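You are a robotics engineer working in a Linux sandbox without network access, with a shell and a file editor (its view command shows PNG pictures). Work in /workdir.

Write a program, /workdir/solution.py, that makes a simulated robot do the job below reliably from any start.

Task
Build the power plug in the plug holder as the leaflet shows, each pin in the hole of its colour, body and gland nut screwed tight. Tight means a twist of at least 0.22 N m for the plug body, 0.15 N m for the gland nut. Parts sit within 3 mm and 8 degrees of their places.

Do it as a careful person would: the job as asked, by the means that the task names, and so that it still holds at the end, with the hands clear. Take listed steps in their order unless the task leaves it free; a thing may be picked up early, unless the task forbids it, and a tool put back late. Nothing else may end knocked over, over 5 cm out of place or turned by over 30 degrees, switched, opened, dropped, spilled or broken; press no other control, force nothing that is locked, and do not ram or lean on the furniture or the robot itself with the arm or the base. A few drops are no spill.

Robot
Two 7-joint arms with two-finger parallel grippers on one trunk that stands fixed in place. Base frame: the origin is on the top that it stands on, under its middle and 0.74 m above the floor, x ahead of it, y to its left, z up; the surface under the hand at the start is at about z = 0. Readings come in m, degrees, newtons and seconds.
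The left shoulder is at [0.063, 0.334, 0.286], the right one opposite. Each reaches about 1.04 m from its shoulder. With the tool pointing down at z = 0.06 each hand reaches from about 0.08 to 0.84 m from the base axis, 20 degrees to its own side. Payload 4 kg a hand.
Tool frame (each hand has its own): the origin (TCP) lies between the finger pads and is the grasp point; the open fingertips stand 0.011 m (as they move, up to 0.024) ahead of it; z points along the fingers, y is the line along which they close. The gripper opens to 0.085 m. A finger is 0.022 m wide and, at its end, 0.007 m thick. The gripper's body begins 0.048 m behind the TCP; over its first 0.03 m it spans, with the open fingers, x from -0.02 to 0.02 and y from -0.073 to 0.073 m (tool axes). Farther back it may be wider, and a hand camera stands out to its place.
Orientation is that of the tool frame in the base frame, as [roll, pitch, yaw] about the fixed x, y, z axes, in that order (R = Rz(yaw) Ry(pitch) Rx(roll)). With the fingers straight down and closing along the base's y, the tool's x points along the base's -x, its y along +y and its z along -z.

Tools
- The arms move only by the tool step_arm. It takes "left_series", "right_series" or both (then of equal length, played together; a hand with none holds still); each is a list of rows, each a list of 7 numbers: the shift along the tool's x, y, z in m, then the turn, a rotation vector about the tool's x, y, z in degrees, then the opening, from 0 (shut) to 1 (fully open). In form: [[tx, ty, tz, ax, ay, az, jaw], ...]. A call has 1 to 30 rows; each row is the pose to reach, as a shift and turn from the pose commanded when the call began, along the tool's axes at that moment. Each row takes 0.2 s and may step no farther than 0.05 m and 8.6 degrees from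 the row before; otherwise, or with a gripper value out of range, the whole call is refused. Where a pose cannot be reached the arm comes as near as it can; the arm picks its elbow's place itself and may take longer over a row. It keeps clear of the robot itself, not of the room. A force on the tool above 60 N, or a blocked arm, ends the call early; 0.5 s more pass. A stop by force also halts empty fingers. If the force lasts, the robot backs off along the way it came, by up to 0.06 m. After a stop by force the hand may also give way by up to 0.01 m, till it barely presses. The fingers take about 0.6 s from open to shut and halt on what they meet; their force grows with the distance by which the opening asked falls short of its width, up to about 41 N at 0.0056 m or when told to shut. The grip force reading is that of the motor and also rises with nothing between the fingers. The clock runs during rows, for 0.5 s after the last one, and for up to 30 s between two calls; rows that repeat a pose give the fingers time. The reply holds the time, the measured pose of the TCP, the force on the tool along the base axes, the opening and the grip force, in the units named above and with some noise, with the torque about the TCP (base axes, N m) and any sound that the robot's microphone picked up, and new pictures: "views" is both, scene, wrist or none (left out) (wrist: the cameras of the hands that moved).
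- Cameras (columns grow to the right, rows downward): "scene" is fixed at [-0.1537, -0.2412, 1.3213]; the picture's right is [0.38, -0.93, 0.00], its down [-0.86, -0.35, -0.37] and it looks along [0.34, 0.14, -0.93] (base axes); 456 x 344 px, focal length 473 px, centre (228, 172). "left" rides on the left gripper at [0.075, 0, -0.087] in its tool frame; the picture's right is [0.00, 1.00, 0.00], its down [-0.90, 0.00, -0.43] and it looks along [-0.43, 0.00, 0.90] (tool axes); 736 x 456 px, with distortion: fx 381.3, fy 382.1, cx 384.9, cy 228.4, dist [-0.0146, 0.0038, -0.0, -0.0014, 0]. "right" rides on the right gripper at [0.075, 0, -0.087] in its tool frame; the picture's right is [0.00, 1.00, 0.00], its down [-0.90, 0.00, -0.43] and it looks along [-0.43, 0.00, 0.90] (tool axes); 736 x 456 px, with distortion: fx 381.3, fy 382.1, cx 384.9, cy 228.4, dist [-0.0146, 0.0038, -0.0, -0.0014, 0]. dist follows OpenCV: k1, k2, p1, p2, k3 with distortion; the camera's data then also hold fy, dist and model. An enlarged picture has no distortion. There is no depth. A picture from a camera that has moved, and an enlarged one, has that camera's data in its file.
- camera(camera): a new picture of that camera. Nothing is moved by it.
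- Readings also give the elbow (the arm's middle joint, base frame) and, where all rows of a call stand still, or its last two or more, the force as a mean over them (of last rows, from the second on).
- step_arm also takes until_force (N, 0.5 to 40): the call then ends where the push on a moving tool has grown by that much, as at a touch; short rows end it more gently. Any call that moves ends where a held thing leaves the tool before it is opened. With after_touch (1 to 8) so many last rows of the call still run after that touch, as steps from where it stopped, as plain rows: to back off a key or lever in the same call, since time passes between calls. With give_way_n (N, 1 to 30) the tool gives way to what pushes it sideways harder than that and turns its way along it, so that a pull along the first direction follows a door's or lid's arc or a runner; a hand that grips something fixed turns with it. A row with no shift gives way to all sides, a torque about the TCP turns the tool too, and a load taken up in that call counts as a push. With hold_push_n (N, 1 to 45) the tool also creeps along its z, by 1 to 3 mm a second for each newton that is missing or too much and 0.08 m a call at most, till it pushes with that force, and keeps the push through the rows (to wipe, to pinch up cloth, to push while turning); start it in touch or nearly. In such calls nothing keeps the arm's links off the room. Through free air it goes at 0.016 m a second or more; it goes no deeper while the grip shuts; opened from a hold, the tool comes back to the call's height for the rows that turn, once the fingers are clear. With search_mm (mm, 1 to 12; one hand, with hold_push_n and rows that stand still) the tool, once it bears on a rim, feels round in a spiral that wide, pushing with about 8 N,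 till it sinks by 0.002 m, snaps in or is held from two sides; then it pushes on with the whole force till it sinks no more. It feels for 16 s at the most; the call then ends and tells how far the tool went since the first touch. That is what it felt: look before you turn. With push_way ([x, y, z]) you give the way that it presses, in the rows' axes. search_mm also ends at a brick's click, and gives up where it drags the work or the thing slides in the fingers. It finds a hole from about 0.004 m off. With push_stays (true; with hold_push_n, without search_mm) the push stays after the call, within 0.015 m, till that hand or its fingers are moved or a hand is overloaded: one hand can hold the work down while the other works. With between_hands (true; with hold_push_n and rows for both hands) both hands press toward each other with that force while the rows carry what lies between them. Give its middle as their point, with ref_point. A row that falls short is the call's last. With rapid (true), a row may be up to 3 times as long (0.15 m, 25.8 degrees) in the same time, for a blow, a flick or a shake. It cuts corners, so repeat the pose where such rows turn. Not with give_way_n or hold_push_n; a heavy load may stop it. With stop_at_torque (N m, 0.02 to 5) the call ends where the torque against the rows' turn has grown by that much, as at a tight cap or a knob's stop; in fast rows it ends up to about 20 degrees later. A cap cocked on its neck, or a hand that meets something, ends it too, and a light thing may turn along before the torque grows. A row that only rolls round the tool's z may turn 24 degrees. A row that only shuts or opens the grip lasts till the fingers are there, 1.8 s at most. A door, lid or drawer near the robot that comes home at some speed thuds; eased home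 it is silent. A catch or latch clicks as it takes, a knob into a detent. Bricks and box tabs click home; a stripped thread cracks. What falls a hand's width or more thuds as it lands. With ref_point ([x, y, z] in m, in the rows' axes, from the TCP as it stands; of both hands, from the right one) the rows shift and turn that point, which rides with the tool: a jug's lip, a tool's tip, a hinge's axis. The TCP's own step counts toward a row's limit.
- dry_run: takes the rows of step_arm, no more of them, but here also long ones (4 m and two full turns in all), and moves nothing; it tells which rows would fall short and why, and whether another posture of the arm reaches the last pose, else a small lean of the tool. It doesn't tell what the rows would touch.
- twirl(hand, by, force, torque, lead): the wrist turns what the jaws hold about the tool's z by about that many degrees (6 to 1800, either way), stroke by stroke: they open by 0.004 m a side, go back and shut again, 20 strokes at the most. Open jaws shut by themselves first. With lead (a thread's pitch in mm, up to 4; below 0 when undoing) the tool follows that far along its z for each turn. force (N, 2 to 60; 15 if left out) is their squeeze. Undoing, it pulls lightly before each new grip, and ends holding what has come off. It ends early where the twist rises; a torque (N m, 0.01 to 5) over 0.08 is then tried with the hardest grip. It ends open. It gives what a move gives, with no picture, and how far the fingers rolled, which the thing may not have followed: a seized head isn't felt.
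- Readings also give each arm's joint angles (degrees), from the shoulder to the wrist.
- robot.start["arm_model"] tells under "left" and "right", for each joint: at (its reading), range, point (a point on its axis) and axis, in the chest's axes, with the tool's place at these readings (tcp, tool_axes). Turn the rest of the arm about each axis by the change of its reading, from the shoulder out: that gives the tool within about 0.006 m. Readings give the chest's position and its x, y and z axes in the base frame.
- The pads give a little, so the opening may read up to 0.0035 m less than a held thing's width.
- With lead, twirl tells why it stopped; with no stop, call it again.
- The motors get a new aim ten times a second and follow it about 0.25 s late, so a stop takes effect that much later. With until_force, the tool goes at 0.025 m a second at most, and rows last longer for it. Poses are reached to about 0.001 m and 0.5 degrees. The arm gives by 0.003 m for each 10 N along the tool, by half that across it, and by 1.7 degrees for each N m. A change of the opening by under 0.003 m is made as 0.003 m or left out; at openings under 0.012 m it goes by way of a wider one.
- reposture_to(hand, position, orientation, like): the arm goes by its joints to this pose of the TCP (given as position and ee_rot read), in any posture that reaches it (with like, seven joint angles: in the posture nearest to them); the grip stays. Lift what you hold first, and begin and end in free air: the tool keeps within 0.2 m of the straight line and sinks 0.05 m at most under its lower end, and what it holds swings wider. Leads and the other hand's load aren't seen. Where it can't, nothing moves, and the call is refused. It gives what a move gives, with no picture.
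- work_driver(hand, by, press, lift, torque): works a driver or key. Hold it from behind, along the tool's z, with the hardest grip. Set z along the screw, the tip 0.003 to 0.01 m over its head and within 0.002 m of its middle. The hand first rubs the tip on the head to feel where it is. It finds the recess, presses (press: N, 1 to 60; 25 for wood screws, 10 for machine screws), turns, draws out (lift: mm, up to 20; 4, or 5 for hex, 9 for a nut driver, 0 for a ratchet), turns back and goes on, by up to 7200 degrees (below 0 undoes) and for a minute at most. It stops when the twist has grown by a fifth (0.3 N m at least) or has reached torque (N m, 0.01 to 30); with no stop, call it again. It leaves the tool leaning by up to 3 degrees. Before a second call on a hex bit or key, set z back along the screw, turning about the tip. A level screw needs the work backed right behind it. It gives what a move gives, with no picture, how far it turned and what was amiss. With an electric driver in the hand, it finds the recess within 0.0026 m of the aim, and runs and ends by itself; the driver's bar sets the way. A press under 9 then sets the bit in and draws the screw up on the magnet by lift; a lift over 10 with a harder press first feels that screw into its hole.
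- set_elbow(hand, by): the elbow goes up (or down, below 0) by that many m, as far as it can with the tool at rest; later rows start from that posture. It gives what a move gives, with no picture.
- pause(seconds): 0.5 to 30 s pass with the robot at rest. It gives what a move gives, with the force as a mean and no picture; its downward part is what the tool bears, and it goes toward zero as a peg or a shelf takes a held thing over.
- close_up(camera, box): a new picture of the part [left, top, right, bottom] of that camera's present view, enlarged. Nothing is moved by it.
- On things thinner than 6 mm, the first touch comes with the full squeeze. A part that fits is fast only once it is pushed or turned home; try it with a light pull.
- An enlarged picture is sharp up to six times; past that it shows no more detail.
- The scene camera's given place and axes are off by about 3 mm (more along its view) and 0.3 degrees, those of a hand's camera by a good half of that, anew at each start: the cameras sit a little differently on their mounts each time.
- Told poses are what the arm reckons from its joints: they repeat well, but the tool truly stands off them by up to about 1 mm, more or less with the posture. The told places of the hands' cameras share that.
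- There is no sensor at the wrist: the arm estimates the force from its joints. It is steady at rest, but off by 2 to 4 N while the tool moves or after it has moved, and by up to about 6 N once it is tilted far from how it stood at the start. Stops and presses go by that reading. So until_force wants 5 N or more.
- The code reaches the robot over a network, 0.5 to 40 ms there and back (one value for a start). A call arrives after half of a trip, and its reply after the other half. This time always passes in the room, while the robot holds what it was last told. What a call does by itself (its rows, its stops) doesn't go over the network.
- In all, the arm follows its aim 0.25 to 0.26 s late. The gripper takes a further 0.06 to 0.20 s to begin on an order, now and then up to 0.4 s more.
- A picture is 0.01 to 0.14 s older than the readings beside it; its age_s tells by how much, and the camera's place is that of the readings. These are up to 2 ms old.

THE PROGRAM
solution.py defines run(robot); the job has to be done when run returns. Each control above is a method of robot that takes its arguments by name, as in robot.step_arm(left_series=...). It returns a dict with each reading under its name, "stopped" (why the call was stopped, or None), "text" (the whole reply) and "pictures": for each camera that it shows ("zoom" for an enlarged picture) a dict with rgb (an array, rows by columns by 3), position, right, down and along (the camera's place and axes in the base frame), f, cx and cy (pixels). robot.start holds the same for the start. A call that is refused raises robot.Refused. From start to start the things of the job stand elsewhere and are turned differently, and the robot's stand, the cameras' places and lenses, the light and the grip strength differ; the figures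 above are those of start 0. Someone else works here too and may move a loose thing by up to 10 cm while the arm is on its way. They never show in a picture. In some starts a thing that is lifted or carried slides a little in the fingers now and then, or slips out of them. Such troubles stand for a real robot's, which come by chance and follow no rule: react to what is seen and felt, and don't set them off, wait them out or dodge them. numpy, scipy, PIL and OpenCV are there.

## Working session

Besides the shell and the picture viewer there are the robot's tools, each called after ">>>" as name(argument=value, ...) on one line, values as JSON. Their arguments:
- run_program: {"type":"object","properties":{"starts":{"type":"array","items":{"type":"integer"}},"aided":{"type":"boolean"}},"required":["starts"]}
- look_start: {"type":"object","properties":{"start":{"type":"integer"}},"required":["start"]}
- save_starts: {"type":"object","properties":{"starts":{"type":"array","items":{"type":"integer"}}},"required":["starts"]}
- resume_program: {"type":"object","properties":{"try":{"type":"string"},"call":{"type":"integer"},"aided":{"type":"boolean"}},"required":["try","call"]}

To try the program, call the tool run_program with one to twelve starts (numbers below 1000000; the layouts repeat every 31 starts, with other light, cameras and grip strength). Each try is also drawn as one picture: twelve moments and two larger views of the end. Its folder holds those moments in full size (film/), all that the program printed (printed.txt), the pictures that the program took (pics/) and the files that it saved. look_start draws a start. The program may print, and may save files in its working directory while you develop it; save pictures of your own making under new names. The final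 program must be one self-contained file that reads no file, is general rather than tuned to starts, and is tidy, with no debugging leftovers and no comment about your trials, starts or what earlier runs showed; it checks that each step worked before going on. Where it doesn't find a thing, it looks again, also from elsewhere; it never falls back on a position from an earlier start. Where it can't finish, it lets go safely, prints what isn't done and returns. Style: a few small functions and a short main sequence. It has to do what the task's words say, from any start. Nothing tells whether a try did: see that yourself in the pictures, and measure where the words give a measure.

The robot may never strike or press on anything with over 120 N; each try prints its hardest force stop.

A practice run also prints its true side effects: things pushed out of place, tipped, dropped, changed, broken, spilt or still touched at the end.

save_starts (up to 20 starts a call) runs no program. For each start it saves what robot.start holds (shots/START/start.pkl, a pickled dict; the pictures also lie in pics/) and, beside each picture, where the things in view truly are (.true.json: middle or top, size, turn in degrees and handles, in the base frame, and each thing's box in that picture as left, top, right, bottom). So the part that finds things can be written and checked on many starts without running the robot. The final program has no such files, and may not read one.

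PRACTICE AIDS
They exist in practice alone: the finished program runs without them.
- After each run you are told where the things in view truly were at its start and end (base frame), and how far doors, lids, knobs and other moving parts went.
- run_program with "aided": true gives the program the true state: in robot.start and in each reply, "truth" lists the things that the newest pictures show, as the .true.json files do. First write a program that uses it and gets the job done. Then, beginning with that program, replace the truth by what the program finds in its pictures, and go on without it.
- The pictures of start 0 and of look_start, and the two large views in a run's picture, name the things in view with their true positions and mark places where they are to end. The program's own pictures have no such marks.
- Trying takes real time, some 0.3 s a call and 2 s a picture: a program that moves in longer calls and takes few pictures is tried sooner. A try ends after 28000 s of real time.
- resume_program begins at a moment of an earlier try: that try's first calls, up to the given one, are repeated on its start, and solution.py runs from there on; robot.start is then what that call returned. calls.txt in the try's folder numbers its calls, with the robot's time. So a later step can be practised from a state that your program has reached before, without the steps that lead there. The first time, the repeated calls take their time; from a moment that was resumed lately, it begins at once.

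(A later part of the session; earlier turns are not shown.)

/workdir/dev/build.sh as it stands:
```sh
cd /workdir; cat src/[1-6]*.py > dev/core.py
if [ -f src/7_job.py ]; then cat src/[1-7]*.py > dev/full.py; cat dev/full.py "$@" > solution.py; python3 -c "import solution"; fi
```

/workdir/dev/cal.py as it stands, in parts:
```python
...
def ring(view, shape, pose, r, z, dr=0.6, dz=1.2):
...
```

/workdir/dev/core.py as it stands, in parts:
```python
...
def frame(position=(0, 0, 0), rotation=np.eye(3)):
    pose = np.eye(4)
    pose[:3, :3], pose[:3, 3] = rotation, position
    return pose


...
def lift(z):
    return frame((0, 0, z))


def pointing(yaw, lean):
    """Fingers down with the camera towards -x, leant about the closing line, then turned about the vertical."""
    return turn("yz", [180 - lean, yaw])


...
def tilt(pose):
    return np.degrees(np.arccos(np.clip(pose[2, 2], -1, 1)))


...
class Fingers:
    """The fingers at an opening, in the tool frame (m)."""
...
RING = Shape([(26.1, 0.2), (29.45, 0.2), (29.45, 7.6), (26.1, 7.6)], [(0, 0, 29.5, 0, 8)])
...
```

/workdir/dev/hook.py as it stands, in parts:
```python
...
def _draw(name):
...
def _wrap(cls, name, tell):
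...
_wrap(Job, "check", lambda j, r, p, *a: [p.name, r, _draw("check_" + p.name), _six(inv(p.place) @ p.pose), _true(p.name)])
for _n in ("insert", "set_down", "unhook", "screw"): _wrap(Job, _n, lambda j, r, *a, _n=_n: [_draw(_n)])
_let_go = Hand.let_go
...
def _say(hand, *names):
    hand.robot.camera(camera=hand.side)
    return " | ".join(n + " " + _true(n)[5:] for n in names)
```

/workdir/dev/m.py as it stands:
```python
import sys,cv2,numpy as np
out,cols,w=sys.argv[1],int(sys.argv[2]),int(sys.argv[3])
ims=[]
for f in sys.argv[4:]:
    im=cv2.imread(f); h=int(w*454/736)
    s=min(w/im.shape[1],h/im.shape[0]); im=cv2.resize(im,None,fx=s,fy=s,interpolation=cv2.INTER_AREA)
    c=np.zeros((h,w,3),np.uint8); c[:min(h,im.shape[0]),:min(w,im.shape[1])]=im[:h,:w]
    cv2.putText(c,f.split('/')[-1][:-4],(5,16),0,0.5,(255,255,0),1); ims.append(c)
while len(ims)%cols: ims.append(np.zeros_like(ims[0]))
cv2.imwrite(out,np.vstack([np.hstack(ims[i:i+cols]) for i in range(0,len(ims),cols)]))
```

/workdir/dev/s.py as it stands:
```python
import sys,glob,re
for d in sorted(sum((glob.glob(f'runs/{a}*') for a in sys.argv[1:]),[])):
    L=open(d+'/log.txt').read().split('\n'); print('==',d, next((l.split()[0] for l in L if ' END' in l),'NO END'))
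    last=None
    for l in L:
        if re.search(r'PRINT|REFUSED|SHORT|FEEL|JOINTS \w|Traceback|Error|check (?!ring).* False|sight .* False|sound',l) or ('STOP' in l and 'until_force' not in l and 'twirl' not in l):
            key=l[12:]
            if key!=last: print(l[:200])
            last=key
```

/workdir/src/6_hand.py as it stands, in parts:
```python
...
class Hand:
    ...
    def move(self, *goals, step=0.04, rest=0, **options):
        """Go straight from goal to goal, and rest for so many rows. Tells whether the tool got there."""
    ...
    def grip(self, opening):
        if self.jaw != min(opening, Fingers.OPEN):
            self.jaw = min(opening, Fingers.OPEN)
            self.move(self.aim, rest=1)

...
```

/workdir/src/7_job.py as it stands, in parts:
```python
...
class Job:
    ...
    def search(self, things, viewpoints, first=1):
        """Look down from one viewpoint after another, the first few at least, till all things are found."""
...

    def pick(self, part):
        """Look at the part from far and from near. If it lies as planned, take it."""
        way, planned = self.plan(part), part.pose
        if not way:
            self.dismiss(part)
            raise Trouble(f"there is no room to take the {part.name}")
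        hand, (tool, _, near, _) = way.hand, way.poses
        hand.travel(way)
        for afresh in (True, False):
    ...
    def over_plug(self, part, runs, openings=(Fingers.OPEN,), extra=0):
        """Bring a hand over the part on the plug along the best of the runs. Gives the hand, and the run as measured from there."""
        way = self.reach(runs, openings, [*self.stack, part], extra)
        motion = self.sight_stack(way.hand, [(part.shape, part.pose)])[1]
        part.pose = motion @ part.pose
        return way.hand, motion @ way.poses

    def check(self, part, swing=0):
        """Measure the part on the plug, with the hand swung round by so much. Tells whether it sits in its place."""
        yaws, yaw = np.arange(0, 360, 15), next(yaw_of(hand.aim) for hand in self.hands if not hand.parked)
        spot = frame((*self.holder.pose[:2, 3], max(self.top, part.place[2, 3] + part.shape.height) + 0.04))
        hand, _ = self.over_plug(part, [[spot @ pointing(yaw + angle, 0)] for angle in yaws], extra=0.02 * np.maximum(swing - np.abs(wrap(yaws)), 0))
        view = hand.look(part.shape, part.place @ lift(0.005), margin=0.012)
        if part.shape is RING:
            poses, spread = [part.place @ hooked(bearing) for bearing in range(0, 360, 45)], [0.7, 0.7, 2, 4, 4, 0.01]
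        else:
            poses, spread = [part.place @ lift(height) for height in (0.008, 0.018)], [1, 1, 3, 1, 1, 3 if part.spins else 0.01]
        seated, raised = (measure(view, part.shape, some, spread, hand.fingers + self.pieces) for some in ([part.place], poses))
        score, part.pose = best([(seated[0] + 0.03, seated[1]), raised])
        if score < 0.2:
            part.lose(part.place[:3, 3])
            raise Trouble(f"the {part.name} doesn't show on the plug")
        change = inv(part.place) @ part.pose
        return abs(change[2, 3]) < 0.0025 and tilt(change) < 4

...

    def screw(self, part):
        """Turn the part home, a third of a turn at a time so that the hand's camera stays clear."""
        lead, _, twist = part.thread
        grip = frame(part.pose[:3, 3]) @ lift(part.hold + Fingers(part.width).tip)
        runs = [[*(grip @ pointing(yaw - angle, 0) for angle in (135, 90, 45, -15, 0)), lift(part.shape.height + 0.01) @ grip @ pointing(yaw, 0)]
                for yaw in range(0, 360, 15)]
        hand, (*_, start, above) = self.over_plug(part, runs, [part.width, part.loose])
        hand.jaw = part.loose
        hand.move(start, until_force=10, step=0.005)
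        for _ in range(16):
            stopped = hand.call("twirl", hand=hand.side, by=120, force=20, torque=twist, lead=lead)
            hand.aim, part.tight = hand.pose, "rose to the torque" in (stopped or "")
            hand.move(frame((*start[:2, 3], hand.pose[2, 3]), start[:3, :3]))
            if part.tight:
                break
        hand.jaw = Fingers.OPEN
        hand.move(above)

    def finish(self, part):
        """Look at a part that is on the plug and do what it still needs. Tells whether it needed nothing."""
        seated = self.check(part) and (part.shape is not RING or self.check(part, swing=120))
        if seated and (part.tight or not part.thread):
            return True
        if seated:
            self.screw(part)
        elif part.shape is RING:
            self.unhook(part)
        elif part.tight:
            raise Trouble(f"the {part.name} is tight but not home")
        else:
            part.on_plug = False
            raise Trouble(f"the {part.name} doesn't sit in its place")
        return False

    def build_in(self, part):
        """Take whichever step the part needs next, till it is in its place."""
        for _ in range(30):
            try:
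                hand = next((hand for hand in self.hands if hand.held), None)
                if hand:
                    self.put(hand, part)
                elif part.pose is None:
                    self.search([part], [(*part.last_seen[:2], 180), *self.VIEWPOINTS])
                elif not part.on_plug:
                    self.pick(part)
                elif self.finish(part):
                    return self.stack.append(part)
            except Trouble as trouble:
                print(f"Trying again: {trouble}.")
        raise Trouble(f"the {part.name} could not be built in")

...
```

>>> run_program(starts=[3,4,5,8,9,10], aided=true)

```text
start 3: the program ran to its end; ended at 862 s after 478 calls; force stops 0; side effects: none; picture: runs/046_start3/film.png
truly, at the start (base frame, m): plug shell middle [0.251, 0.223, 0.032], turned -50.0 degrees; contact carrier middle [0.157, 0.333, 0.015], turned -112.0 degrees; green contact pin middle [0.28, -0.298, 0.049], turned -90.0 degrees; brown contact pin middle [0.28, -0.184, 0.048], turned -90.0 degrees; grey contact pin middle [0.28, -0.222, 0.048], turned -90.0 degrees; blue contact pin middle [0.28, -0.26, 0.048], turned -90.0 degrees; pin retainer middle [0.426, 0.318, 0.006], turned -40.0 degrees; sealing ring middle [0.367, -0.114, 0.004], turned -168.0 degrees; clamping cage middle [0.442, -0.299, 0.012], turned -3.0 degrees; cable grommet middle [0.331, -0.364, 0.013], turned -4.0 degrees; plug body middle [0.451, 0.018, 0.03], turned -27.0 degrees; gland nut middle [0.197, -0.314, 0.017], turned 58.0 degrees; parts carton middle [0.655, -0.39, 0.075], turned -92.0 degrees; leaflet middle [0.646, -0.008, 0.133], turned -98.0 degrees
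truly, at the end (base frame, m): plug shell middle [0.289, 0.075, 0.042], turned -91.0 degrees; sealing ring middle [0.29, 0.075, 0.061], turned -158.0 degrees; clamping cage middle [0.29, 0.075, 0.141], turned -8.0 degrees; cable grommet middle [0.29, 0.075, 0.149], turned 58.0 degrees; plug body middle [0.29, 0.075, 0.104], turned -40.0 degrees; gland nut middle [0.29, 0.075, 0.15], turned -131.0 degrees
Trying again: the body slipped out of the fingers.
Trying again: the nut slipped out of the fingers.

start 4: the program ran to its end; ended at 952 s after 511 calls; force stops 0; side effects: none; picture: runs/046_start4/film.png
truly, at the start (base frame, m): plug shell middle [0.205, 0.136, 0.032], turned -136.0 degrees; contact carrier middle [0.332, 0.267, 0.015], turned 47.0 degrees; green contact pin middle [0.23, -0.148, 0.049], turned -90.0 degrees; brown contact pin middle [0.23, -0.034, 0.048], turned -90.0 degrees; black contact pin middle [0.23, -0.186, 0.048], turned -90.0 degrees; grey contact pin middle [0.23, -0.072, 0.048], turned -90.0 degrees; blue contact pin middle [0.23, -0.11, 0.048], turned -90.0 degrees; pin retainer middle [0.292, 0.533, 0.006], turned -12.0 degrees; sealing ring middle [0.064, 0.2, 0.004], turned 56.0 degrees; clamping cage middle [0.363, 0.126, 0.012], turned 116.0 degrees; cable grommet middle [0.07, -0.124, 0.013], turned -74.0 degrees; plug body middle [0.174, 0.356, 0.03], turned 158.0 degrees; gland nut middle [0.351, -0.171, 0.017], turned -167.0 degrees; leaflet middle [0.581, 0.175, 0.133], turned -82.0 degrees; parts carton middle [0.605, -0.24, 0.075], turned -92.0 degrees; parts carton middle [0.605, 0.56, 0.075], turned -87.0 degrees
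truly, at the end (base frame, m): plug shell middle [0.238, 0.225, 0.042], turned -92.0 degrees; contact carrier middle [0.238, 0.224, 0.069], turned -91.0 degrees; pin retainer middle [0.239, 0.224, 0.092], turned -92.0 degrees; sealing ring middle [0.239, 0.224, 0.061], turned 27.0 degrees; clamping cage middle [0.24, 0.224, 0.141], turned 134.0 degrees; cable grommet middle [0.24, 0.225, 0.149], turned -145.0 degrees; plug body middle [0.24, 0.225, 0.104], turned -127.0 degrees; gland nut middle [0.24, 0.225, 0.15], turned 26.0 degrees

start 5: the program ran to its end; ended at 792 s after 446 calls; force stops 0; side effects: none; picture: runs/046_start5/film.png
truly, at the start (base frame, m): plug shell middle [0.337, 0.11, 0.032], turned -84.0 degrees; contact carrier middle [0.119, 0.186, 0.015], turned -142.0 degrees; green contact pin middle [0.23, -0.148, 0.049], turned -90.0 degrees; brown contact pin middle [0.23, -0.034, 0.048], turned -90.0 degrees; black contact pin middle [0.23, -0.186, 0.048], turned -90.0 degrees; grey contact pin middle [0.23, -0.072, 0.048], turned -90.0 degrees; blue contact pin middle [0.23, -0.11, 0.048], turned -90.0 degrees; pin retainer middle [0.257, 0.364, 0.006], turned 71.0 degrees; sealing ring middle [0.171, 0.037, 0.004], turned 132.0 degrees; clamping cage middle [0.369, 0.01, 0.012], turned 111.0 degrees; cable grommet middle [0.02, -0.176, 0.013], turned 2.0 degrees; plug body middle [0.354, 0.432, 0.03], turned -68.0 degrees; gland nut middle [0.305, -0.223, 0.017], turned -136.0 degrees; parts carton middle [0.605, -0.24, 0.075], turned -92.0 degrees; leaflet middle [0.602, 0.181, 0.133], turned -94.0 degrees
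truly, at the end (base frame, m): plug shell middle [0.238, 0.225, 0.042], turned -89.0 degrees; contact carrier middle [0.239, 0.224, 0.069], turned -88.0 degrees; pin retainer middle [0.24, 0.224, 0.092], turned 56.0 degrees; sealing ring middle [0.24, 0.224, 0.061], turned 104.0 degrees; cable grommet middle [0.24, 0.225, 0.149], turned 56.0 degrees; plug body middle [0.24, 0.225, 0.104], turned -38.0 degrees; gland nut middle [0.24, 0.225, 0.15], turned 71.0 degrees

start 8: the program ran to its end; ended at 805 s after 430 calls; force stops 0; side effects: none; picture: runs/046_start8/film.png
truly, at the start (base frame, m): plug shell middle [0.337, 0.472, 0.032], turned 172.0 degrees; contact carrier middle [0.392, 0.179, 0.015], turned -88.0 degrees; pin retainer middle [0.112, 0.447, 0.006], turned 115.0 degrees; sealing ring middle [0.165, 0.199, 0.004], turned 162.0 degrees; cable grommet middle [0.347, -0.315, 0.013], turned -68.0 degrees; plug body middle [0.302, 0.298, 0.03], turned 18.0 degrees; gland nut middle [0.087, 0.064, 0.017], turned 26.0 degrees; parts carton middle [0.605, 0.46, 0.075], turned -87.0 degrees; leaflet middle [0.61, 0.067, 0.133], turned -85.0 degrees; parts carton middle [0.605, -0.34, 0.075], turned -92.0 degrees
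truly, at the end (base frame, m): plug shell middle [0.239, 0.125, 0.042], turned -91.0 degrees; contact carrier middle [0.239, 0.125, 0.069], turned -92.0 degrees; pin retainer middle [0.24, 0.125, 0.092], turned -20.0 degrees; sealing ring middle [0.241, 0.125, 0.061], turned 170.0 degrees; cable grommet middle [0.241, 0.124, 0.149], turned -32.0 degrees; plug body middle [0.241, 0.125, 0.104], turned 34.0 degrees; gland nut middle [0.241, 0.125, 0.15], turned 143.0 degrees

start 9: the program ran to its end; ended at 980 s after 518 calls; force stops 0; side effects: none; picture: runs/046_start9/film.png
truly, at the start (base frame, m): plug shell middle [0.101, 0.206, 0.032], turned -98.0 degrees; contact carrier middle [0.142, 0.398, 0.015], turned -127.0 degrees; pin retainer middle [0.372, 0.205, 0.006], turned 71.0 degrees; clamping cage middle [0.327, 0.042, 0.012], turned -105.0 degrees; cable grommet middle [0.152, 0.087, 0.013], turned -63.0 degrees; plug body middle [0.263, 0.45, 0.03], turned -144.0 degrees; gland nut middle [0.16, -0.246, 0.017], turned 66.0 degrees; leaflet middle [0.557, 0.176, 0.133], turned -87.0 degrees; parts carton middle [0.605, -0.24, 0.075], turned -92.0 degrees; parts carton middle [0.605, 0.56, 0.075], turned -87.0 degrees
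truly, at the end (base frame, m): plug shell middle [0.238, 0.225, 0.042], turned -90.0 degrees; contact carrier middle [0.239, 0.225, 0.069], turned -91.0 degrees; pin retainer middle [0.24, 0.225, 0.092], turned -164.0 degrees; sealing ring middle [0.239, 0.225, 0.061], turned -68.0 degrees; cable grommet middle [0.24, 0.224, 0.149], turned -53.0 degrees; plug body middle [0.24, 0.225, 0.104], turned -80.0 degrees; gland nut middle [0.24, 0.225, 0.15], turned -101.0 degrees
Trying again: the fingers missed the retainer.

start 10: the program ran to its end; ended at 868 s after 456 calls; force stops 0; side effects: none; picture: runs/046_start10/film.png
truly, at the start (base frame, m): plug shell middle [0.204, 0.021, 0.032], turned 53.0 degrees; contact carrier middle [0.348, 0.214, 0.015], turned -56.0 degrees; green contact pin middle [0.18, -0.248, 0.049], turned -90.0 degrees; brown contact pin middle [0.18, -0.134, 0.048], turned -90.0 degrees; black contact pin middle [0.18, -0.286, 0.048], turned -90.0 degrees; grey contact pin middle [0.18, -0.172, 0.048], turned -90.0 degrees; blue contact pin middle [0.18, -0.21, 0.048], turned -90.0 degrees; pin retainer middle [0.178, 0.237, 0.006], turned 55.0 degrees; sealing ring middle [0.177, 0.509, 0.004], turned -27.0 degrees; clamping cage middle [0.106, 0.047, 0.012], turned 18.0 degrees; cable grommet middle [0.103, -0.061, 0.013], turned -130.0 degrees; plug body middle [0.31, 0.054, 0.03], turned -104.0 degrees; gland nut middle [0.348, -0.172, 0.017], turned 86.0 degrees; leaflet middle [0.513, 0.076, 0.133], turned -90.0 degrees; parts carton middle [0.555, -0.34, 0.075], turned -92.0 degrees
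truly, at the end (base frame, m): plug shell middle [0.188, 0.125, 0.042], turned -92.0 degrees; contact carrier middle [0.189, 0.125, 0.069], turned -92.0 degrees; pin retainer middle [0.191, 0.125, 0.092], turned 52.0 degrees; sealing ring middle [0.19, 0.125, 0.061], turned 84.0 degrees; cable grommet middle [0.19, 0.125, 0.149], turned -123.0 degrees; plug body middle [0.19, 0.125, 0.104], turned -13.0 degrees; gland nut middle [0.19, 0.125, 0.15], turned -133.0 degrees
```

```bash
cd /workdir && python3 dev/s.py 046; for d in runs/046*; do echo $d; grep "check ring" $d/log.txt | sed 's/o[0-9]* \[[^]]*\] \[[^]]*\]//' | cut -c1-140; done
```

```text
== runs/046_start10 867.8
== runs/046_start3 862.3
 462.4 #304    step_arm STOP stopped in row 3 (right hand): the held thing left the tool [-0.2  0.7 -0.6] z 0.093 []
 462.4 #304 PRINT Trying again: the body slipped out of the fingers.
 699.9 #420    step_arm STOP stopped in row 2 (left hand): the held thing left the tool [-0.1  0.4  0.1] z 0.0658 []
 699.9 #420 PRINT Trying again: the nut slipped out of the fingers.
== runs/046_start4 952.4
 481.1 #296    travel right JOINTS ring 7.5s [  76.   50.    1.   59.   -1.   72. -135.] off [ 0. -0.  0. -0.]
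== runs/046_start5 792.1
== runs/046_start8 804.5
== runs/046_start9 980.3
 414.7 #256 PRINT Trying again: the fingers missed the retainer.
 419.9 #260 sight retainer False o63 [0.15, 0.12, 0.13, 0.13] [ 3.3  1.7  0.  -0.   0.   1.6] [372.2 205.2   6.3] yaw -18.9 tilt 0 true [422. 155.   6.] yaw -21 tilt 0 [0.5s]
runs/046_start10
 427.9 #274 check ring False  [-0.1 -0.2  8.3 13.5 -3.  90.4] true [189. 126.  71.] yaw -3 tilt 14 [1.3s]
 450.6 #287 check ring True  [-0.2 -0.8  0.2  0.2  0.   0. ] true [191. 125.  61.] yaw -4 tilt 0 [1.3s]
 457.8 #291 check ring True  [ 0.1 -0.7 -0.   0.3  0.3 -0. ] true [191. 125.  61.] yaw -4 tilt 0 [1.3s]
runs/046_start3
 371.2 #253 check ring False  [  0.4  -0.4   8.1 -12.6  -9.9 -89.7] true [289.  74.  71.] yaw 113 tilt 18 [1.3s]
 391.2 #266 check ring True  [-0.4  0.6 -0.4  0.6 -0.7  0. ] true [291.  74.  61.] yaw 114 tilt 0 [1.3s]
 397.3 #270 check ring True  [-0.5  0.5 -0.4 -1.   0.8  0. ] true [291.  74.  61.] yaw 114 tilt 0 [1.3s]
runs/046_start4
 490.0 #307 check ring True  [-0.1 -0.1  1.2 -1.1 -1.3  0. ] true [240. 225.  67.] yaw -61 tilt 7 [1.4s]
 496.8 #311 check ring False  [-0.1 -0.4  2.8  2.5 -1.   0. ] true [240. 225.  67.] yaw -61 tilt 7 [1.3s]
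 518.8 #324 check ring True  [-0.4 -0.5  1.2 -3.8  0.5  0. ] true [240. 225.  65.] yaw -62 tilt 7 [1.3s]
 525.5 #328 check ring True  [-0.4 -0.4  0.8  1.8  1.2  0. ] true [240. 225.  65.] yaw -62 tilt 7 [1.2s]
runs/046_start5
 384.8 #265 check ring False  [ -0.1  -1.4   8.4   8.6 -10.5  89.5] true [241. 226.  80.] yaw 16 tilt 14 [1.3s]
 405.3 #278 check ring False  [  0.8  -0.7   8.5 -10.7 -14.8 -89. ] true [240. 224.  72.] yaw 14 tilt 18 [1.2s]
 423.7 #291 check ring True  [-0.2  0.5 -0.8  0.7  0.1  0. ] true [240. 224.  61.] yaw 16 tilt 0 [1.3s]
 429.7 #295 check ring True  [ 0.3 -0.  -0.2 -1.2 -0.6 -0. ] true [240. 224.  61.] yaw 16 tilt 0 [1.3s]
runs/046_start8
 417.3 #269 check ring True  [ 0.5  0.3 -0.6 -1.3  0.1 -0. ] true [240. 124.  61.] yaw 82 tilt 0 [1.4s]
 423.5 #273 check ring True  [ 0.   0.2 -0.3  0.4 -0.5 -0. ] true [240. 124.  61.] yaw 82 tilt 0 [1.3s]
runs/046_start9
 543.6 #332 check ring True  [ 0.  -0.5  2.4  2.8  2.1  0. ] true [240. 225.  67.] yaw -159 tilt 10 [1.5s]
 550.3 #336 check ring True  [-0.   0.3  1.6  2.   1.5  0. ] true [240. 225.  67.] yaw -159 tilt 10 [1.2s]
```

```bash
cd /workdir && grep -h "check ring" runs/046_start4/log.txt runs/046_start9/log.txt | cut -c1-130; python3 dev/m.py dev/a.png 3 520 $(ls runs/046_start4/*check_ring.jpg runs/046_start9/*check_ring.jpg)
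```

```text
 490.0 #307 check ring True o77 [0.67, 0.62, 0.46, 0.48, 0.52, 0.3, 0.47, 0.59, 0.63] [-0.2 -0.1  1.2 -1.1 -1.3  0. ] [-0.1 -0.1  
 496.8 #311 check ring False o79 [0.69, 0.42, 0.6, 0.66, 0.62, 0.48, 0.41, 0.42, 0.54] [-0.2 -0.6  2.8  2.5 -1.   0. ] [-0.1 -0.4 
 518.8 #324 check ring True o82 [0.59, 0.49, 0.42, 0.43, 0.45, 0.47, 0.41, 0.56, 0.54] [-0.4 -0.3  1.2 -3.8  0.5  0. ] [-0.4 -0.5 
 525.5 #328 check ring True o84 [0.63, 0.32, 0.48, 0.48, 0.53, 0.46, 0.47, 0.43, 0.48] [-0.3 -0.5  0.8  1.8  1.2  0. ] [-0.4 -0.4 
 543.6 #332 check ring True o79 [0.72, 0.48, 0.65, 0.66, 0.74, 0.59, 0.5, 0.45, 0.49] [ 0.3  0.2 -2.7 -3.4  0.2 -0. ] [ 0.  -0.5  
 550.3 #336 check ring True o81 [0.62, 0.56, 0.49, 0.49, 0.53, 0.47, 0.57, 0.49, 0.5] [0.1 0.1 1.6 2.  1.5 0. ] [-0.   0.3  1.6  2
```

View /workdir/dev/a.png

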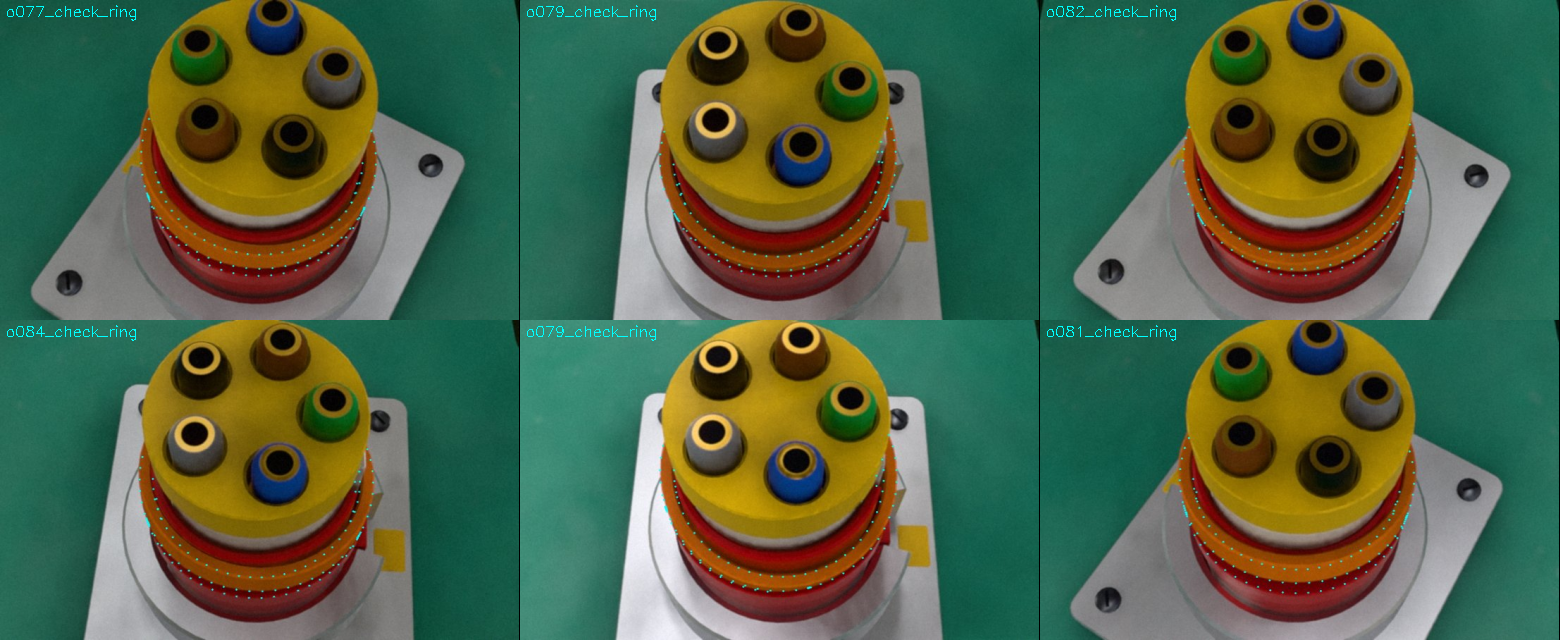

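```bash
cd /workdir && python3 - <<'EOF'
p='src/7_job.py'; s=open(p).read()
s=s.replace('''    def screw(self, part):''','''    def press_home(self, ring):
        """Press the ring down onto the shoulder with both fingertips. Tells whether it got there."""
        opening = 0.0545
        home = frame(ring.place[:3, 3]) @ lift(RING.height + Fingers(opening).tip)
        runs = [[home @ lift(height) @ pointing(yaw, 0) for height in (0, 0.07)] for yaw in range(0, 360, 15)]
        hand, (home, above) = self.over_plug(ring, runs, [opening, Fingers.OPEN])
        hand.grip(opening)
        hand.move(lift(-0.003) @ home, until_force=10, step=0.004)
        there = (hand.pose - home)[2, 3] < 0.002
        hand.move(above, step=0.02)
        return there

    def screw(self, part):''')
s=s.replace('''        seated = self.check(part) and (part.shape is not RING or self.check(part, swing=120))
        if seated and (part.tight or not part.thread):
            return True
        if seated:
            self.screw(part)
''','''        seated = self.check(part)
        if part.shape is RING and tilt(part.pose) < 11:
            part.misses += 1
            if self.press_home(part):
                part.pose = part.place
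                return True
        elif seated and (part.tight or not part.thread):
            return True
        elif seated:
            self.screw(part)
''')
s=s.replace('''    def check(self, part, swing=0):
        """Measure the part on the plug, with the hand swung round by so much. Tells whether it sits in its place."""
''','''    def check(self, part):
        """Measure the part on the plug, from another side after each miss. Tells whether it sits in its place."""
        swing = 90 * (part.misses > 1)
''')
s=s.replace('''                    self.search([part], [(*part.last_seen[:2], 180), *self.VIEWPOINTS])
''','''                    self.find_again(part)
''')
s=s.replace('''    def pick(self, part):''','''    def find_again(self, part):
        """Look for a lost part, first where it was last seen. If it isn't on the bench, the plug is looked at next."""
        try:
            self.search([part], [(*part.last_seen[:2], 180), *self.VIEWPOINTS])
        except Trouble:
            part.pose, part.on_plug, part.mistaken = part.place, True, ()
            raise

    def pick(self, part):''')
open(p,'w').write(s)
p='dev/hook.py'; s=open(p).read()
s=s.replace('''for _n in ("insert", "set_down", "unhook", "screw"):''','''_wrap(Job, "press_home", lambda j, r, p: [r, _draw("press")[:0], _say(next(h for h in j.hands if not h.parked), "ring") if _S["truth"] else ""])
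for _n in ("insert", "set_down", "unhook", "screw"):''')
open(p,'w').write(s)
p='dev/s.py'; s=open(p).read()
s=s.replace("PRINT|REFUSED","PRINT|press_home|REFUSED")
open(p,'w').write(s)
EOF
sh dev/build.sh dev/hook.py
```

```text
(no output)
```

>>> run_program(starts=[6,7,11,12,13,14,15,16,17,18,19,20], aided=true)

```text
start 6: the program ran to its end; ended at 156 s after 73 calls; force stops 0; side effects: none; picture: runs/047_start6/film.png
truly, at the start (base frame, m): plug shell middle [0.295, 0.23, 0.032], turned -79.0 degrees; contact carrier middle [0.013, 0.179, 0.015], turned -38.0 degrees; pin retainer middle [0.309, 0.335, 0.006], turned 76.0 degrees; sealing ring middle [0.026, 0.422, 0.004], turned 175.0 degrees; clamping cage middle [0.154, 0.102, 0.012], turned 144.0 degrees; cable grommet middle [-0.007, -0.104, 0.013], turned 51.0 degrees; plug body middle [0.279, 0.493, 0.03], turned -133.0 degrees; gland nut middle [0.191, -0.013, 0.017], turned -152.0 degrees; leaflet middle [0.507, 0.154, 0.133], turned -86.0 degrees; parts carton middle [0.505, -0.24, 0.075], turned -92.0 degrees; parts carton middle [0.505, 0.56, 0.075], turned -87.0 degrees
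truly, at the end (base frame, m): plug shell middle [0.139, 0.225, 0.042], turned -90.0 degrees; contact carrier middle [0.013, 0.179, 0.015], turned -38.0 degrees; pin retainer middle [0.309, 0.335, 0.006], turned 76.0 degrees; sealing ring middle [0.026, 0.422, 0.004], turned 175.0 degrees; clamping cage middle [0.154, 0.102, 0.012], turned 144.0 degrees; cable grommet middle [-0.007, -0.104, 0.013], turned 51.0 degrees; plug body middle [0.279, 0.493, 0.03], turned -133.0 degrees; gland nut middle [0.191, -0.013, 0.017], turned -152.0 degrees
Trying again: neither hand has room there.
Trying again: neither hand has room there.
Trying again: neither hand has room there.
Trying again: neither hand has room there.
Trying again: neither hand has room there.
Trying again: neither hand has room there.
Trying again: neither hand has room there.
Trying again: neither hand has room there.
Trying again: neither hand has room there.
Trying again: neither hand has room there.
Trying again: neither hand has room there.
Trying again: neither hand has room there.
Trying again: neither hand has room there.
Trying again: neither hand has room there.
Trying again: neither hand has room there.
Trying again: neither hand has room there.
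Trying again: neither hand has room there.
Trying again: neither hand has room there.
Trying again: neither hand has room there.
Trying again: neither hand has room there.
Trying again: neither hand has room there.
Trying again: neither hand has room there.
Trying again: neither hand has room there.
Trying again: neither hand has room there.
Trying again: neither hand has room there.
Trying again: neither hand has room there.
Trying again: neither hand has room there.
Not done: shell, carrier, green pin, brown pin, black pin, grey pin, blue pin, retainer, ring, body, cage, grommet, nut, because the shell could not be built in.

start 7: the program ran to its end; ended at 931 s after 512 calls; force stops 0; side effects: none; picture: runs/047_start7/film.png
truly, at the start (base frame, m): plug shell middle [0.411, 0.252, 0.032], turned 55.0 degrees; contact carrier middle [0.146, 0.183, 0.015], turned -16.0 degrees; pin retainer middle [0.251, 0.447, 0.006], turned -20.0 degrees; sealing ring middle [0.172, 0.079, 0.004], turned 157.0 degrees; clamping cage middle [0.346, 0.108, 0.012], turned -167.0 degrees; cable grommet middle [0.335, -0.244, 0.013], turned -21.0 degrees; plug body middle [0.06, 0.504, 0.03], turned -76.0 degrees; gland nut middle [0.414, 0.01, 0.017], turned 118.0 degrees; leaflet middle [0.6, 0.169, 0.133], turned -92.0 degrees; parts carton middle [0.605, -0.24, 0.075], turned -92.0 degrees; parts carton middle [0.605, 0.56, 0.075], turned -87.0 degrees
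truly, at the end (base frame, m): plug shell middle [0.238, 0.225, 0.042], turned -92.0 degrees; contact carrier middle [0.239, 0.224, 0.069], turned -92.0 degrees; pin retainer middle [0.24, 0.224, 0.092], turned -20.0 degrees; sealing ring middle [0.239, 0.225, 0.061], turned 153.0 degrees; clamping cage middle [0.24, 0.225, 0.141], turned -150.0 degrees; cable grommet middle [0.24, 0.224, 0.149], turned 54.0 degrees; plug body middle [0.24, 0.225, 0.104], turned 8.0 degrees; gland nut middle [0.24, 0.225, 0.15], turned -40.0 degrees
Trying again: reposture_to was refused: it found no way there; nothing moved.

start 11: the program ran to its end; ended at 1156 s after 591 calls; force stops 0; side effects: none; picture: runs/047_start11/film.png
truly, at the start (base frame, m): plug shell middle [0.318, 0.188, 0.032], turned 169.0 degrees; contact carrier middle [0.148, 0.269, 0.015], turned -93.0 degrees; green contact pin middle [0.18, -0.198, 0.049], turned -90.0 degrees; brown contact pin middle [0.18, -0.084, 0.048], turned -90.0 degrees; black contact pin middle [0.18, -0.236, 0.048], turned -90.0 degrees; grey contact pin middle [0.18, -0.122, 0.048], turned -90.0 degrees; blue contact pin middle [0.18, -0.16, 0.048], turned -90.0 degrees; pin retainer middle [0.063, 0.437, 0.006], turned -82.0 degrees; sealing ring middle [0.279, 0.07, 0.004], turned -124.0 degrees; clamping cage middle [0.072, -0.048, 0.012], turned -136.0 degrees; cable grommet middle [0.183, 0.078, 0.013], turned 34.0 degrees; plug body middle [0.265, 0.479, 0.03], turned 24.0 degrees; gland nut middle [0.053, 0.12, 0.017], turned -89.0 degrees; leaflet middle [0.555, 0.132, 0.133], turned -92.0 degrees; parts carton middle [0.555, -0.29, 0.075], turned -92.0 degrees; parts carton middle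 [0.555, 0.51, 0.075], turned -87.0 degrees
truly, at the end (base frame, m): plug shell middle [0.188, 0.174, 0.042], turned -91.0 degrees; contact carrier middle [0.189, 0.174, 0.069], turned -92.0 degrees; green contact pin middle [0.175, 0.175, 0.062], turned 44.0 degrees; brown contact pin middle [0.221, 0.08, 0.009], turned 170.0 degrees; black contact pin middle [0.202, 0.165, 0.063], turned -76.0 degrees; grey contact pin middle [0.203, 0.182, 0.063], turned -77.0 degrees; blue contact pin middle [0.186, 0.189, 0.063], turned -9.0 degrees; pin retainer middle [0.191, 0.174, 0.092], turned 52.0 degrees; sealing ring middle [0.191, 0.175, 0.061], turned -98.0 degrees; clamping cage middle [0.19, 0.175, 0.141], turned -51.0 degrees; cable grommet middle [0.19, 0.174, 0.149], turned 43.0 degrees; plug body middle [0.19, 0.174, 0.104], turned -84.0 degrees; gland nut middle [0.19, 0.174, 0.15], turned 38.0 degrees
Trying again: the brown pin slipped out of the fingers.
Trying again: there is no room to take the brown pin.
Trying again: the brown pin can't be found.
Trying again: the body slipped out of the fingers.
Trying again: reposture_to was refused: it found no way there; nothing moved.
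Trying again: reposture_to was refused: it found no way there; nothing moved.

start 12: the program ran to its end; ended at 932 s after 487 calls; force stops 0; side effects: none; picture: runs/047_start12/film.png
truly, at the start (base frame, m): plug shell middle [0.186, -0.158, 0.032], turned 103.0 degrees; contact carrier middle [0.076, 0.096, 0.015], turned -140.0 degrees; green contact pin middle [0.18, -0.398, 0.049], turned -90.0 degrees; pin retainer middle [0.243, 0.148, 0.006], turned -125.0 degrees; sealing ring middle [0.39, 0.218, 0.004], turned -1.0 degrees; clamping cage middle [0.27, -0.515, 0.012], turned 171.0 degrees; cable grommet middle [0.078, -0.096, 0.013], turned -97.0 degrees; plug body middle [0.324, 0.046, 0.03], turned 155.0 degrees; gland nut middle [0.268, -0.168, 0.017], turned -10.0 degrees; leaflet middle [0.536, -0.102, 0.133], turned -105.0 degrees; parts carton middle [0.555, -0.49, 0.075], turned -92.0 degrees; parts carton middle [0.555, 0.31, 0.075], turned -87.0 degrees
truly, at the end (base frame, m): plug shell middle [0.189, -0.025, 0.042], turned -92.0 degrees; contact carrier middle [0.189, -0.025, 0.069], turned -90.0 degrees; green contact pin middle [0.175, -0.025, 0.062], turned -120.0 degrees; brown contact pin middle [0.185, -0.04, 0.063], turned -105.0 degrees; black contact pin middle [0.202, -0.034, 0.063], turned -150.0 degrees; grey contact pin middle [0.202, -0.016, 0.063], turned -98.0 degrees; blue contact pin middle [0.186, -0.011, 0.063], turned -75.0 degrees; pin retainer middle [0.19, -0.025, 0.092], turned -90.0 degrees; sealing ring middle [0.191, -0.025, 0.061], turned 8.0 degrees; cable grommet middle [0.19, -0.026, 0.149], turned -53.0 degrees; plug body middle [0.19, -0.025, 0.104], turned -13.0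 degrees; gland nut middle [0.19, -0.025, 0.15], turned 124.0 degrees

start 13: the program ran to its end; ended at 880 s after 468 calls; force stops 0; side effects: none; picture: runs/047_start13/film.png
truly, at the start (base frame, m): plug shell middle [0.102, 0.031, 0.032], turned -87.0 degrees; green contact pin middle [0.23, -0.298, 0.049], turned -90.0 degrees; brown contact pin middle [0.23, -0.184, 0.048], turned -90.0 degrees; grey contact pin middle [0.23, -0.222, 0.048], turned -90.0 degrees; blue contact pin middle [0.23, -0.26, 0.048], turned -90.0 degrees; pin retainer middle [0.207, 0.489, 0.006], turned -82.0 degrees; sealing ring middle [0.266, 0.369, 0.004], turned -82.0 degrees; clamping cage middle [0.123, -0.09, 0.012], turned -75.0 degrees; cable grommet middle [0.387, 0.049, 0.013], turned -137.0 degrees; plug body middle [0.365, 0.256, 0.03], turned 179.0 degrees; gland nut middle [0.33, -0.298, 0.017], turned -107.0 degrees; leaflet middle [0.598, 0.02, 0.133], turned -84.0 degrees; parts carton middle [0.605, -0.39, 0.075], turned -92.0 degrees
truly, at the end (base frame, m): plug shell middle [0.238, 0.075, 0.042], turned -91.0 degrees; contact carrier middle [0.238, 0.075, 0.069], turned -91.0 degrees; brown contact pin middle [0.235, 0.061, 0.063], turned -91.0 degrees; sealing ring middle [0.239, 0.075, 0.061], turned -101.0 degrees; clamping cage middle [0.24, 0.075, 0.141], turned -34.0 degrees; cable grommet middle [0.24, 0.074, 0.149], turned -159.0 degrees; plug body middle [0.239, 0.075, 0.104], turned -41.0 degrees; gland nut middle [0.239, 0.075, 0.15], turned 64.0 degrees

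start 14: the program ran to its end; ended at 2809 s after 1262 calls; force stops 0; side effects: none; picture: runs/047_start14/film.png
truly, at the start (base frame, m): plug shell middle [0.413, 0.314, 0.032], turned 48.0 degrees; green contact pin middle [0.28, -0.298, 0.049], turned -90.0 degrees; black contact pin middle [0.28, -0.336, 0.048], turned -90.0 degrees; pin retainer middle [0.215, -0.034, 0.006], turned 146.0 degrees; sealing ring middle [0.442, 0.0, 0.004], turned 1.0 degrees; clamping cage middle [0.108, -0.055, 0.012], turned 150.0 degrees; cable grommet middle [0.38, -0.291, 0.013], turned -89.0 degrees; plug body middle [0.114, 0.047, 0.03], turned -175.0 degrees; gland nut middle [0.335, -0.436, 0.017], turned 84.0 degrees; leaflet middle [0.634, -0.001, 0.133], turned -103.0 degrees; parts carton middle [0.655, -0.39, 0.075], turned -92.0 degrees
truly, at the end (base frame, m): plug shell middle [0.288, 0.074, 0.042], turned -90.0 degrees; contact carrier middle [0.289, 0.074, 0.069], turned -89.0 degrees; green contact pin middle [0.275, 0.074, 0.062], turned -74.0 degrees; brown contact pin middle [0.286, 0.059, 0.063], turned -30.0 degrees; pin retainer middle [0.215, -0.034, 0.006], turned 146.0 degrees; sealing ring middle [0.442, 0.0, 0.004], turned 1.0 degrees; clamping cage middle [0.108, -0.055, 0.012], turned 150.0 degrees; cable grommet middle [0.38, -0.291, 0.013], turned -89.0 degrees; plug body middle [0.114, 0.047, 0.03], turned -175.0 degrees; gland nut middle [0.335, -0.436, 0.017], turned 84.0 degrees
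Trying again: the black pin slipped out of the fingers.
Trying again: there is no room to take the black pin.
Trying again: there is no room to take the black pin.
Trying again: there is no room to take the black pin.
Trying again: the black pin can't be found.
Trying again: the black pin doesn't show on the plug.
Trying again: there is no room to take the black pin.
Trying again: there is no room to take the black pin.
Trying again: the black pin can't be found.
Trying again: the black pin doesn't show on the plug.
Trying again: there is no room to take the black pin.
Trying again: there is no room to take the black pin.
Trying again: there is no room to take the black pin.
Trying again: the black pin can't be found.
Trying again: the black pin doesn't show on the plug.
Trying again: there is no room to take the black pin.
Trying again: there is no room to take the black pin.
Trying again: the black pin can't be found.
Trying again: the black pin doesn't show on the plug.
Not done: black pin, grey pin, blue pin, retainer, ring, body, cage, grommet, nut, because the black pin could not be built in.

start 15: the program ran to its end; ended at 930 s after 487 calls; force stops 0; side effects: none; picture: runs/047_start15/film.png
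truly, at the start (base frame, m): plug shell middle [0.13, 0.115, 0.032], turned -93.0 degrees; contact carrier middle [0.197, 0.646, 0.015], turned 46.0 degrees; green contact pin middle [0.23, -0.148, 0.049], turned -90.0 degrees; brown contact pin middle [0.23, -0.034, 0.048], turned -90.0 degrees; black contact pin middle [0.23, -0.186, 0.048], turned -90.0 degrees; grey contact pin middle [0.23, -0.072, 0.048], turned -90.0 degrees; blue contact pin middle [0.23, -0.11, 0.048], turned -90.0 degrees; pin retainer middle [0.363, 0.453, 0.006], turned -9.0 degrees; sealing ring middle [0.36, 0.149, 0.004], turned -170.0 degrees; clamping cage middle [0.189, -0.147, 0.012], turned 16.0 degrees; cable grommet middle [0.397, 0.216, 0.013], turned 98.0 degrees; plug body middle [0.34, 0.35, 0.03], turned 121.0 degrees; gland nut middle [0.264, 0.074, 0.017], turned 86.0 degrees; leaflet middle [0.609, 0.162, 0.133], turned -90.0 degrees; parts carton middle [0.605, -0.24, 0.075], turned -92.0 degrees
truly, at the end (base frame, m): plug shell middle [0.239, 0.225, 0.042], turned -91.0 degrees; contact carrier middle [0.239, 0.224, 0.069], turned -90.0 degrees; pin retainer middle [0.241, 0.224, 0.092], turned -18.0 degrees; sealing ring middle [0.24, 0.225, 0.061], turned 179.0 degrees; cable grommet middle [0.24, 0.225, 0.149], turned 61.0 degrees; plug body middle [0.241, 0.225, 0.104], turned 48.0 degrees; gland nut middle [0.241, 0.225, 0.15], turned -58.0 degrees

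start 16: the program ran to its end; ended at 749 s after 419 calls; force stops 0; side effects: none; picture: runs/047_start16/film.png
truly, at the start (base frame, m): plug shell middle [0.283, 0.234, 0.032], turned 33.0 degrees; contact carrier middle [0.177, 0.073, 0.015], turned 75.0 degrees; green contact pin middle [0.28, -0.298, 0.049], turned -90.0 degrees; black contact pin middle [0.28, -0.336, 0.048], turned -90.0 degrees; blue contact pin middle [0.28, -0.26, 0.048], turned -90.0 degrees; pin retainer middle [0.047, 0.163, 0.006], turned 109.0 degrees; sealing ring middle [0.375, 0.125, 0.004], turned 126.0 degrees; clamping cage middle [0.156, -0.049, 0.012], turned 47.0 degrees; cable grommet middle [0.355, -0.226, 0.013], turned 161.0 degrees; plug body middle [0.408, 0.229, 0.03], turned 132.0 degrees; gland nut middle [0.155, -0.284, 0.017], turned 64.0 degrees; leaflet middle [0.613, 0.024, 0.133], turned -95.0 degrees; parts carton middle [0.655, -0.39, 0.075], turned -92.0 degrees; parts carton middle [0.655, 0.41, 0.075], turned -87.0 degrees
truly, at the end (base frame, m): plug shell middle [0.289, 0.074, 0.042], turned -92.0 degrees; contact carrier middle [0.289, 0.074, 0.069], turned -91.0 degrees; pin retainer middle [0.29, 0.074, 0.092], turned 53.0 degrees; sealing ring middle [0.29, 0.074, 0.061], turned 125.0 degrees; cable grommet middle [0.291, 0.075, 0.149], turned -177.0 degrees; plug body middle [0.29, 0.074, 0.104], turned -59.0 degrees; gland nut middle [0.29, 0.074, 0.15], turned -103.0 degrees

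start 17: the program ran to its end; ended at 2081 s after 938 calls; force stops 0; side effects: none; picture: runs/047_start17/film.png
truly, at the start (base frame, m): plug shell middle [0.257, 0.193, 0.032], turned -11.0 degrees; contact carrier middle [0.394, 0.113, 0.015], turned -58.0 degrees; pin retainer middle [0.2, -0.019, 0.006], turned 153.0 degrees; sealing ring middle [0.24, 0.326, 0.004], turned 51.0 degrees; clamping cage middle [0.39, -0.219, 0.012], turned -149.0 degrees; cable grommet middle [0.405, -0.273, 0.013], turned 141.0 degrees; plug body middle [0.469, -0.03, 0.03], turned 87.0 degrees; gland nut middle [0.249, -0.107, 0.017], turned 99.0 degrees; leaflet middle [0.658, 0.007, 0.133], turned -89.0 degrees; parts carton middle [0.655, -0.39, 0.075], turned -92.0 degrees; parts carton middle [0.655, 0.41, 0.075], turned -87.0 degrees
truly, at the end (base frame, m): plug shell middle [0.289, 0.075, 0.042], turned -90.0 degrees; contact carrier middle [0.289, 0.074, 0.069], turned -89.0 degrees; green contact pin middle [0.276, 0.074, 0.062], turned -90.0 degrees; brown contact pin middle [0.221, 0.002, 0.005], turned 65.0 degrees; pin retainer middle [0.2, -0.022, 0.006], turned 152.0 degrees; sealing ring middle [0.24, 0.326, 0.004], turned 51.0 degrees; clamping cage middle [0.39, -0.219, 0.012], turned -149.0 degrees; cable grommet middle [0.405, -0.273, 0.013], turned 141.0 degrees; plug body middle [0.469, -0.03, 0.03], turned 87.0 degrees; gland nut middle [0.249, -0.107, 0.017], turned 99.0 degrees
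Trying again: the brown pin slipped out of the fingers.
Trying again: there is no room to take the brown pin.
Trying again: there is no room to take the brown pin.
Trying again: there is no room to take the brown pin.
Trying again: there is no room to take the brown pin.
Trying again: the brown pin can't be found.
Trying again: the brown pin doesn't show on the plug.
Trying again: there is no room to take the brown pin.
Trying again: there is no room to take the brown pin.
Trying again: there is no room to take the brown pin.
Trying again: there is no room to take the brown pin.
Trying again: the brown pin can't be found.
Trying again: the brown pin doesn't show on the plug.
Trying again: there is no room to take the brown pin.
Trying again: there is no room to take the brown pin.
Trying again: there is no room to take the brown pin.
Trying again: there is no room to take the brown pin.
Not done: brown pin, black pin, grey pin, blue pin, retainer, ring, body, cage, grommet, nut, because the brown pin could not be built in.

start 18: the program ran to its end; ended at 846 s after 467 calls; force stops 0; side effects: none; picture: runs/047_start18/film.png
truly, at the start (base frame, m): plug shell middle [0.183, 0.32, 0.032], turned -85.0 degrees; contact carrier middle [0.263, 0.017, 0.015], turned -165.0 degrees; pin retainer middle [0.375, 0.321, 0.006], turned 62.0 degrees; sealing ring middle [0.29, 0.524, 0.004], turned -68.0 degrees; cable grommet middle [0.472, 0.091, 0.013], turned 100.0 degrees; plug body middle [0.387, 0.2, 0.03], turned 91.0 degrees; gland nut middle [0.074, 0.08, 0.017], turned -108.0 degrees; parts carton middle [0.605, 0.46, 0.075], turned -87.0 degrees; leaflet middle [0.605, 0.059, 0.133], turned -88.0 degrees; parts carton middle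 [0.605, -0.34, 0.075], turned -92.0 degrees
truly, at the end (base frame, m): plug shell middle [0.238, 0.125, 0.042], turned -91.0 degrees; pin retainer middle [0.239, 0.124, 0.092], turned -20.0 degrees; sealing ring middle [0.24, 0.124, 0.061], turned -146.0 degrees; cable grommet middle [0.24, 0.125, 0.149], turned 106.0 degrees; plug body middle [0.24, 0.125, 0.104], turned -1.0 degrees; gland nut middle [0.24, 0.125, 0.15], turned 30.0 degrees

start 19: the program ran to its end; ended at 855 s after 549 calls; force stops 0; side effects: none; picture: runs/047_start19/film.png
truly, at the start (base frame, m): plug shell middle [0.214, 0.144, 0.032], turned -167.0 degrees; contact carrier middle [0.335, 0.064, 0.015], turned 130.0 degrees; green contact pin middle [0.23, -0.348, 0.049], turned -90.0 degrees; brown contact pin middle [0.23, -0.234, 0.048], turned -90.0 degrees; black contact pin middle [0.23, -0.386, 0.048], turned -90.0 degrees; grey contact pin middle [0.23, -0.272, 0.048], turned -90.0 degrees; blue contact pin middle [0.23, -0.31, 0.048], turned -90.0 degrees; pin retainer middle [0.277, 0.25, 0.006], turned -165.0 degrees; sealing ring middle [0.129, -0.059, 0.004], turned 172.0 degrees; clamping cage middle [0.304, -0.397, 0.012], turned 122.0 degrees; cable grommet middle [0.289, -0.136, 0.013], turned -70.0 degrees; plug body middle [0.087, 0.088, 0.03], turned 179.0 degrees; gland nut middle [0.149, -0.165, 0.017], turned -15.0 degrees; leaflet middle [0.527, -0.057, 0.133], turned -100.0 degrees; parts carton middle [0.605, -0.44, 0.075], turned -92.0 degrees
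truly, at the end (base frame, m): plug shell middle [0.238, 0.025, 0.042], turned -92.0 degrees; contact carrier middle [0.239, 0.025, 0.069], turned -92.0 degrees; green contact pin middle [0.225, 0.025, 0.062], turned -167.0 degrees; brown contact pin middle [0.235, 0.011, 0.063], turned -122.0 degrees; black contact pin middle [0.252, 0.016, 0.063], turned 161.0 degrees; grey contact pin middle [0.253, 0.033, 0.063], turned -93.0 degrees; blue contact pin middle [0.236, 0.039, 0.063], turned -91.0 degrees; pin retainer middle [0.24, 0.025, 0.092], turned 124.0 degrees; sealing ring middle [0.24, 0.024, 0.061], turned 180.0 degrees; clamping cage middle [0.304, -0.397, 0.012], turned 122.0 degrees; cable grommet middle [0.289, -0.136, 0.013], turned -70.0 degrees; plug body middle [0.099, 0.101, 0.03], turned 120.0 degrees; gland nut middle [0.149, -0.165, 0.017], turned -15.0 degrees
Trying again: the body slipped out of the fingers.
Not done: body, cage, grommet, nut, because the body could not be built in.

start 20: the program ran to its end; ended at 805 s after 439 calls; force stops 0; side effects: none; picture: runs/047_start20/film.png
truly, at the start (base frame, m): plug shell middle [0.119, 0.084, 0.032], turned -4.0 degrees; contact carrier middle [0.358, 0.13, 0.015], turned 54.0 degrees; green contact pin middle [0.23, -0.248, 0.049], turned -90.0 degrees; brown contact pin middle [0.23, -0.134, 0.048], turned -90.0 degrees; black contact pin middle [0.23, -0.286, 0.048], turned -90.0 degrees; grey contact pin middle [0.23, -0.172, 0.048], turned -90.0 degrees; blue contact pin middle [0.23, -0.21, 0.048], turned -90.0 degrees; pin retainer middle [0.391, 0.36, 0.006], turned -56.0 degrees; sealing ring middle [0.335, -0.096, 0.004], turned -72.0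 degrees; clamping cage middle [0.273, -0.249, 0.012], turned -109.0 degrees; cable grommet middle [0.145, 0.01, 0.013], turned 106.0 degrees; plug body middle [0.196, 0.279, 0.03], turned 68.0 degrees; gland nut middle [0.282, 0.018, 0.017], turned -61.0 degrees; leaflet middle [0.537, 0.069, 0.133], turned -99.0 degrees; parts carton middle [0.605, -0.34, 0.075], turned -92.0 degrees; parts carton middle [0.605, 0.46, 0.075], turned -87.0 degrees
truly, at the end (base frame, m): plug shell middle [0.238, 0.125, 0.042], turned -91.0 degrees; contact carrier middle [0.238, 0.125, 0.069], turned -94.0 degrees; pin retainer middle [0.239, 0.124, 0.092], turned -94.0 degrees; sealing ring middle [0.24, 0.124, 0.061], turned 66.0 degrees; cable grommet middle [0.24, 0.125, 0.149], turned 130.0 degrees; plug body middle [0.24, 0.125, 0.104], turned -124.0 degrees; gland nut middle [0.24, 0.125, 0.15], turned 102.0 degrees
```

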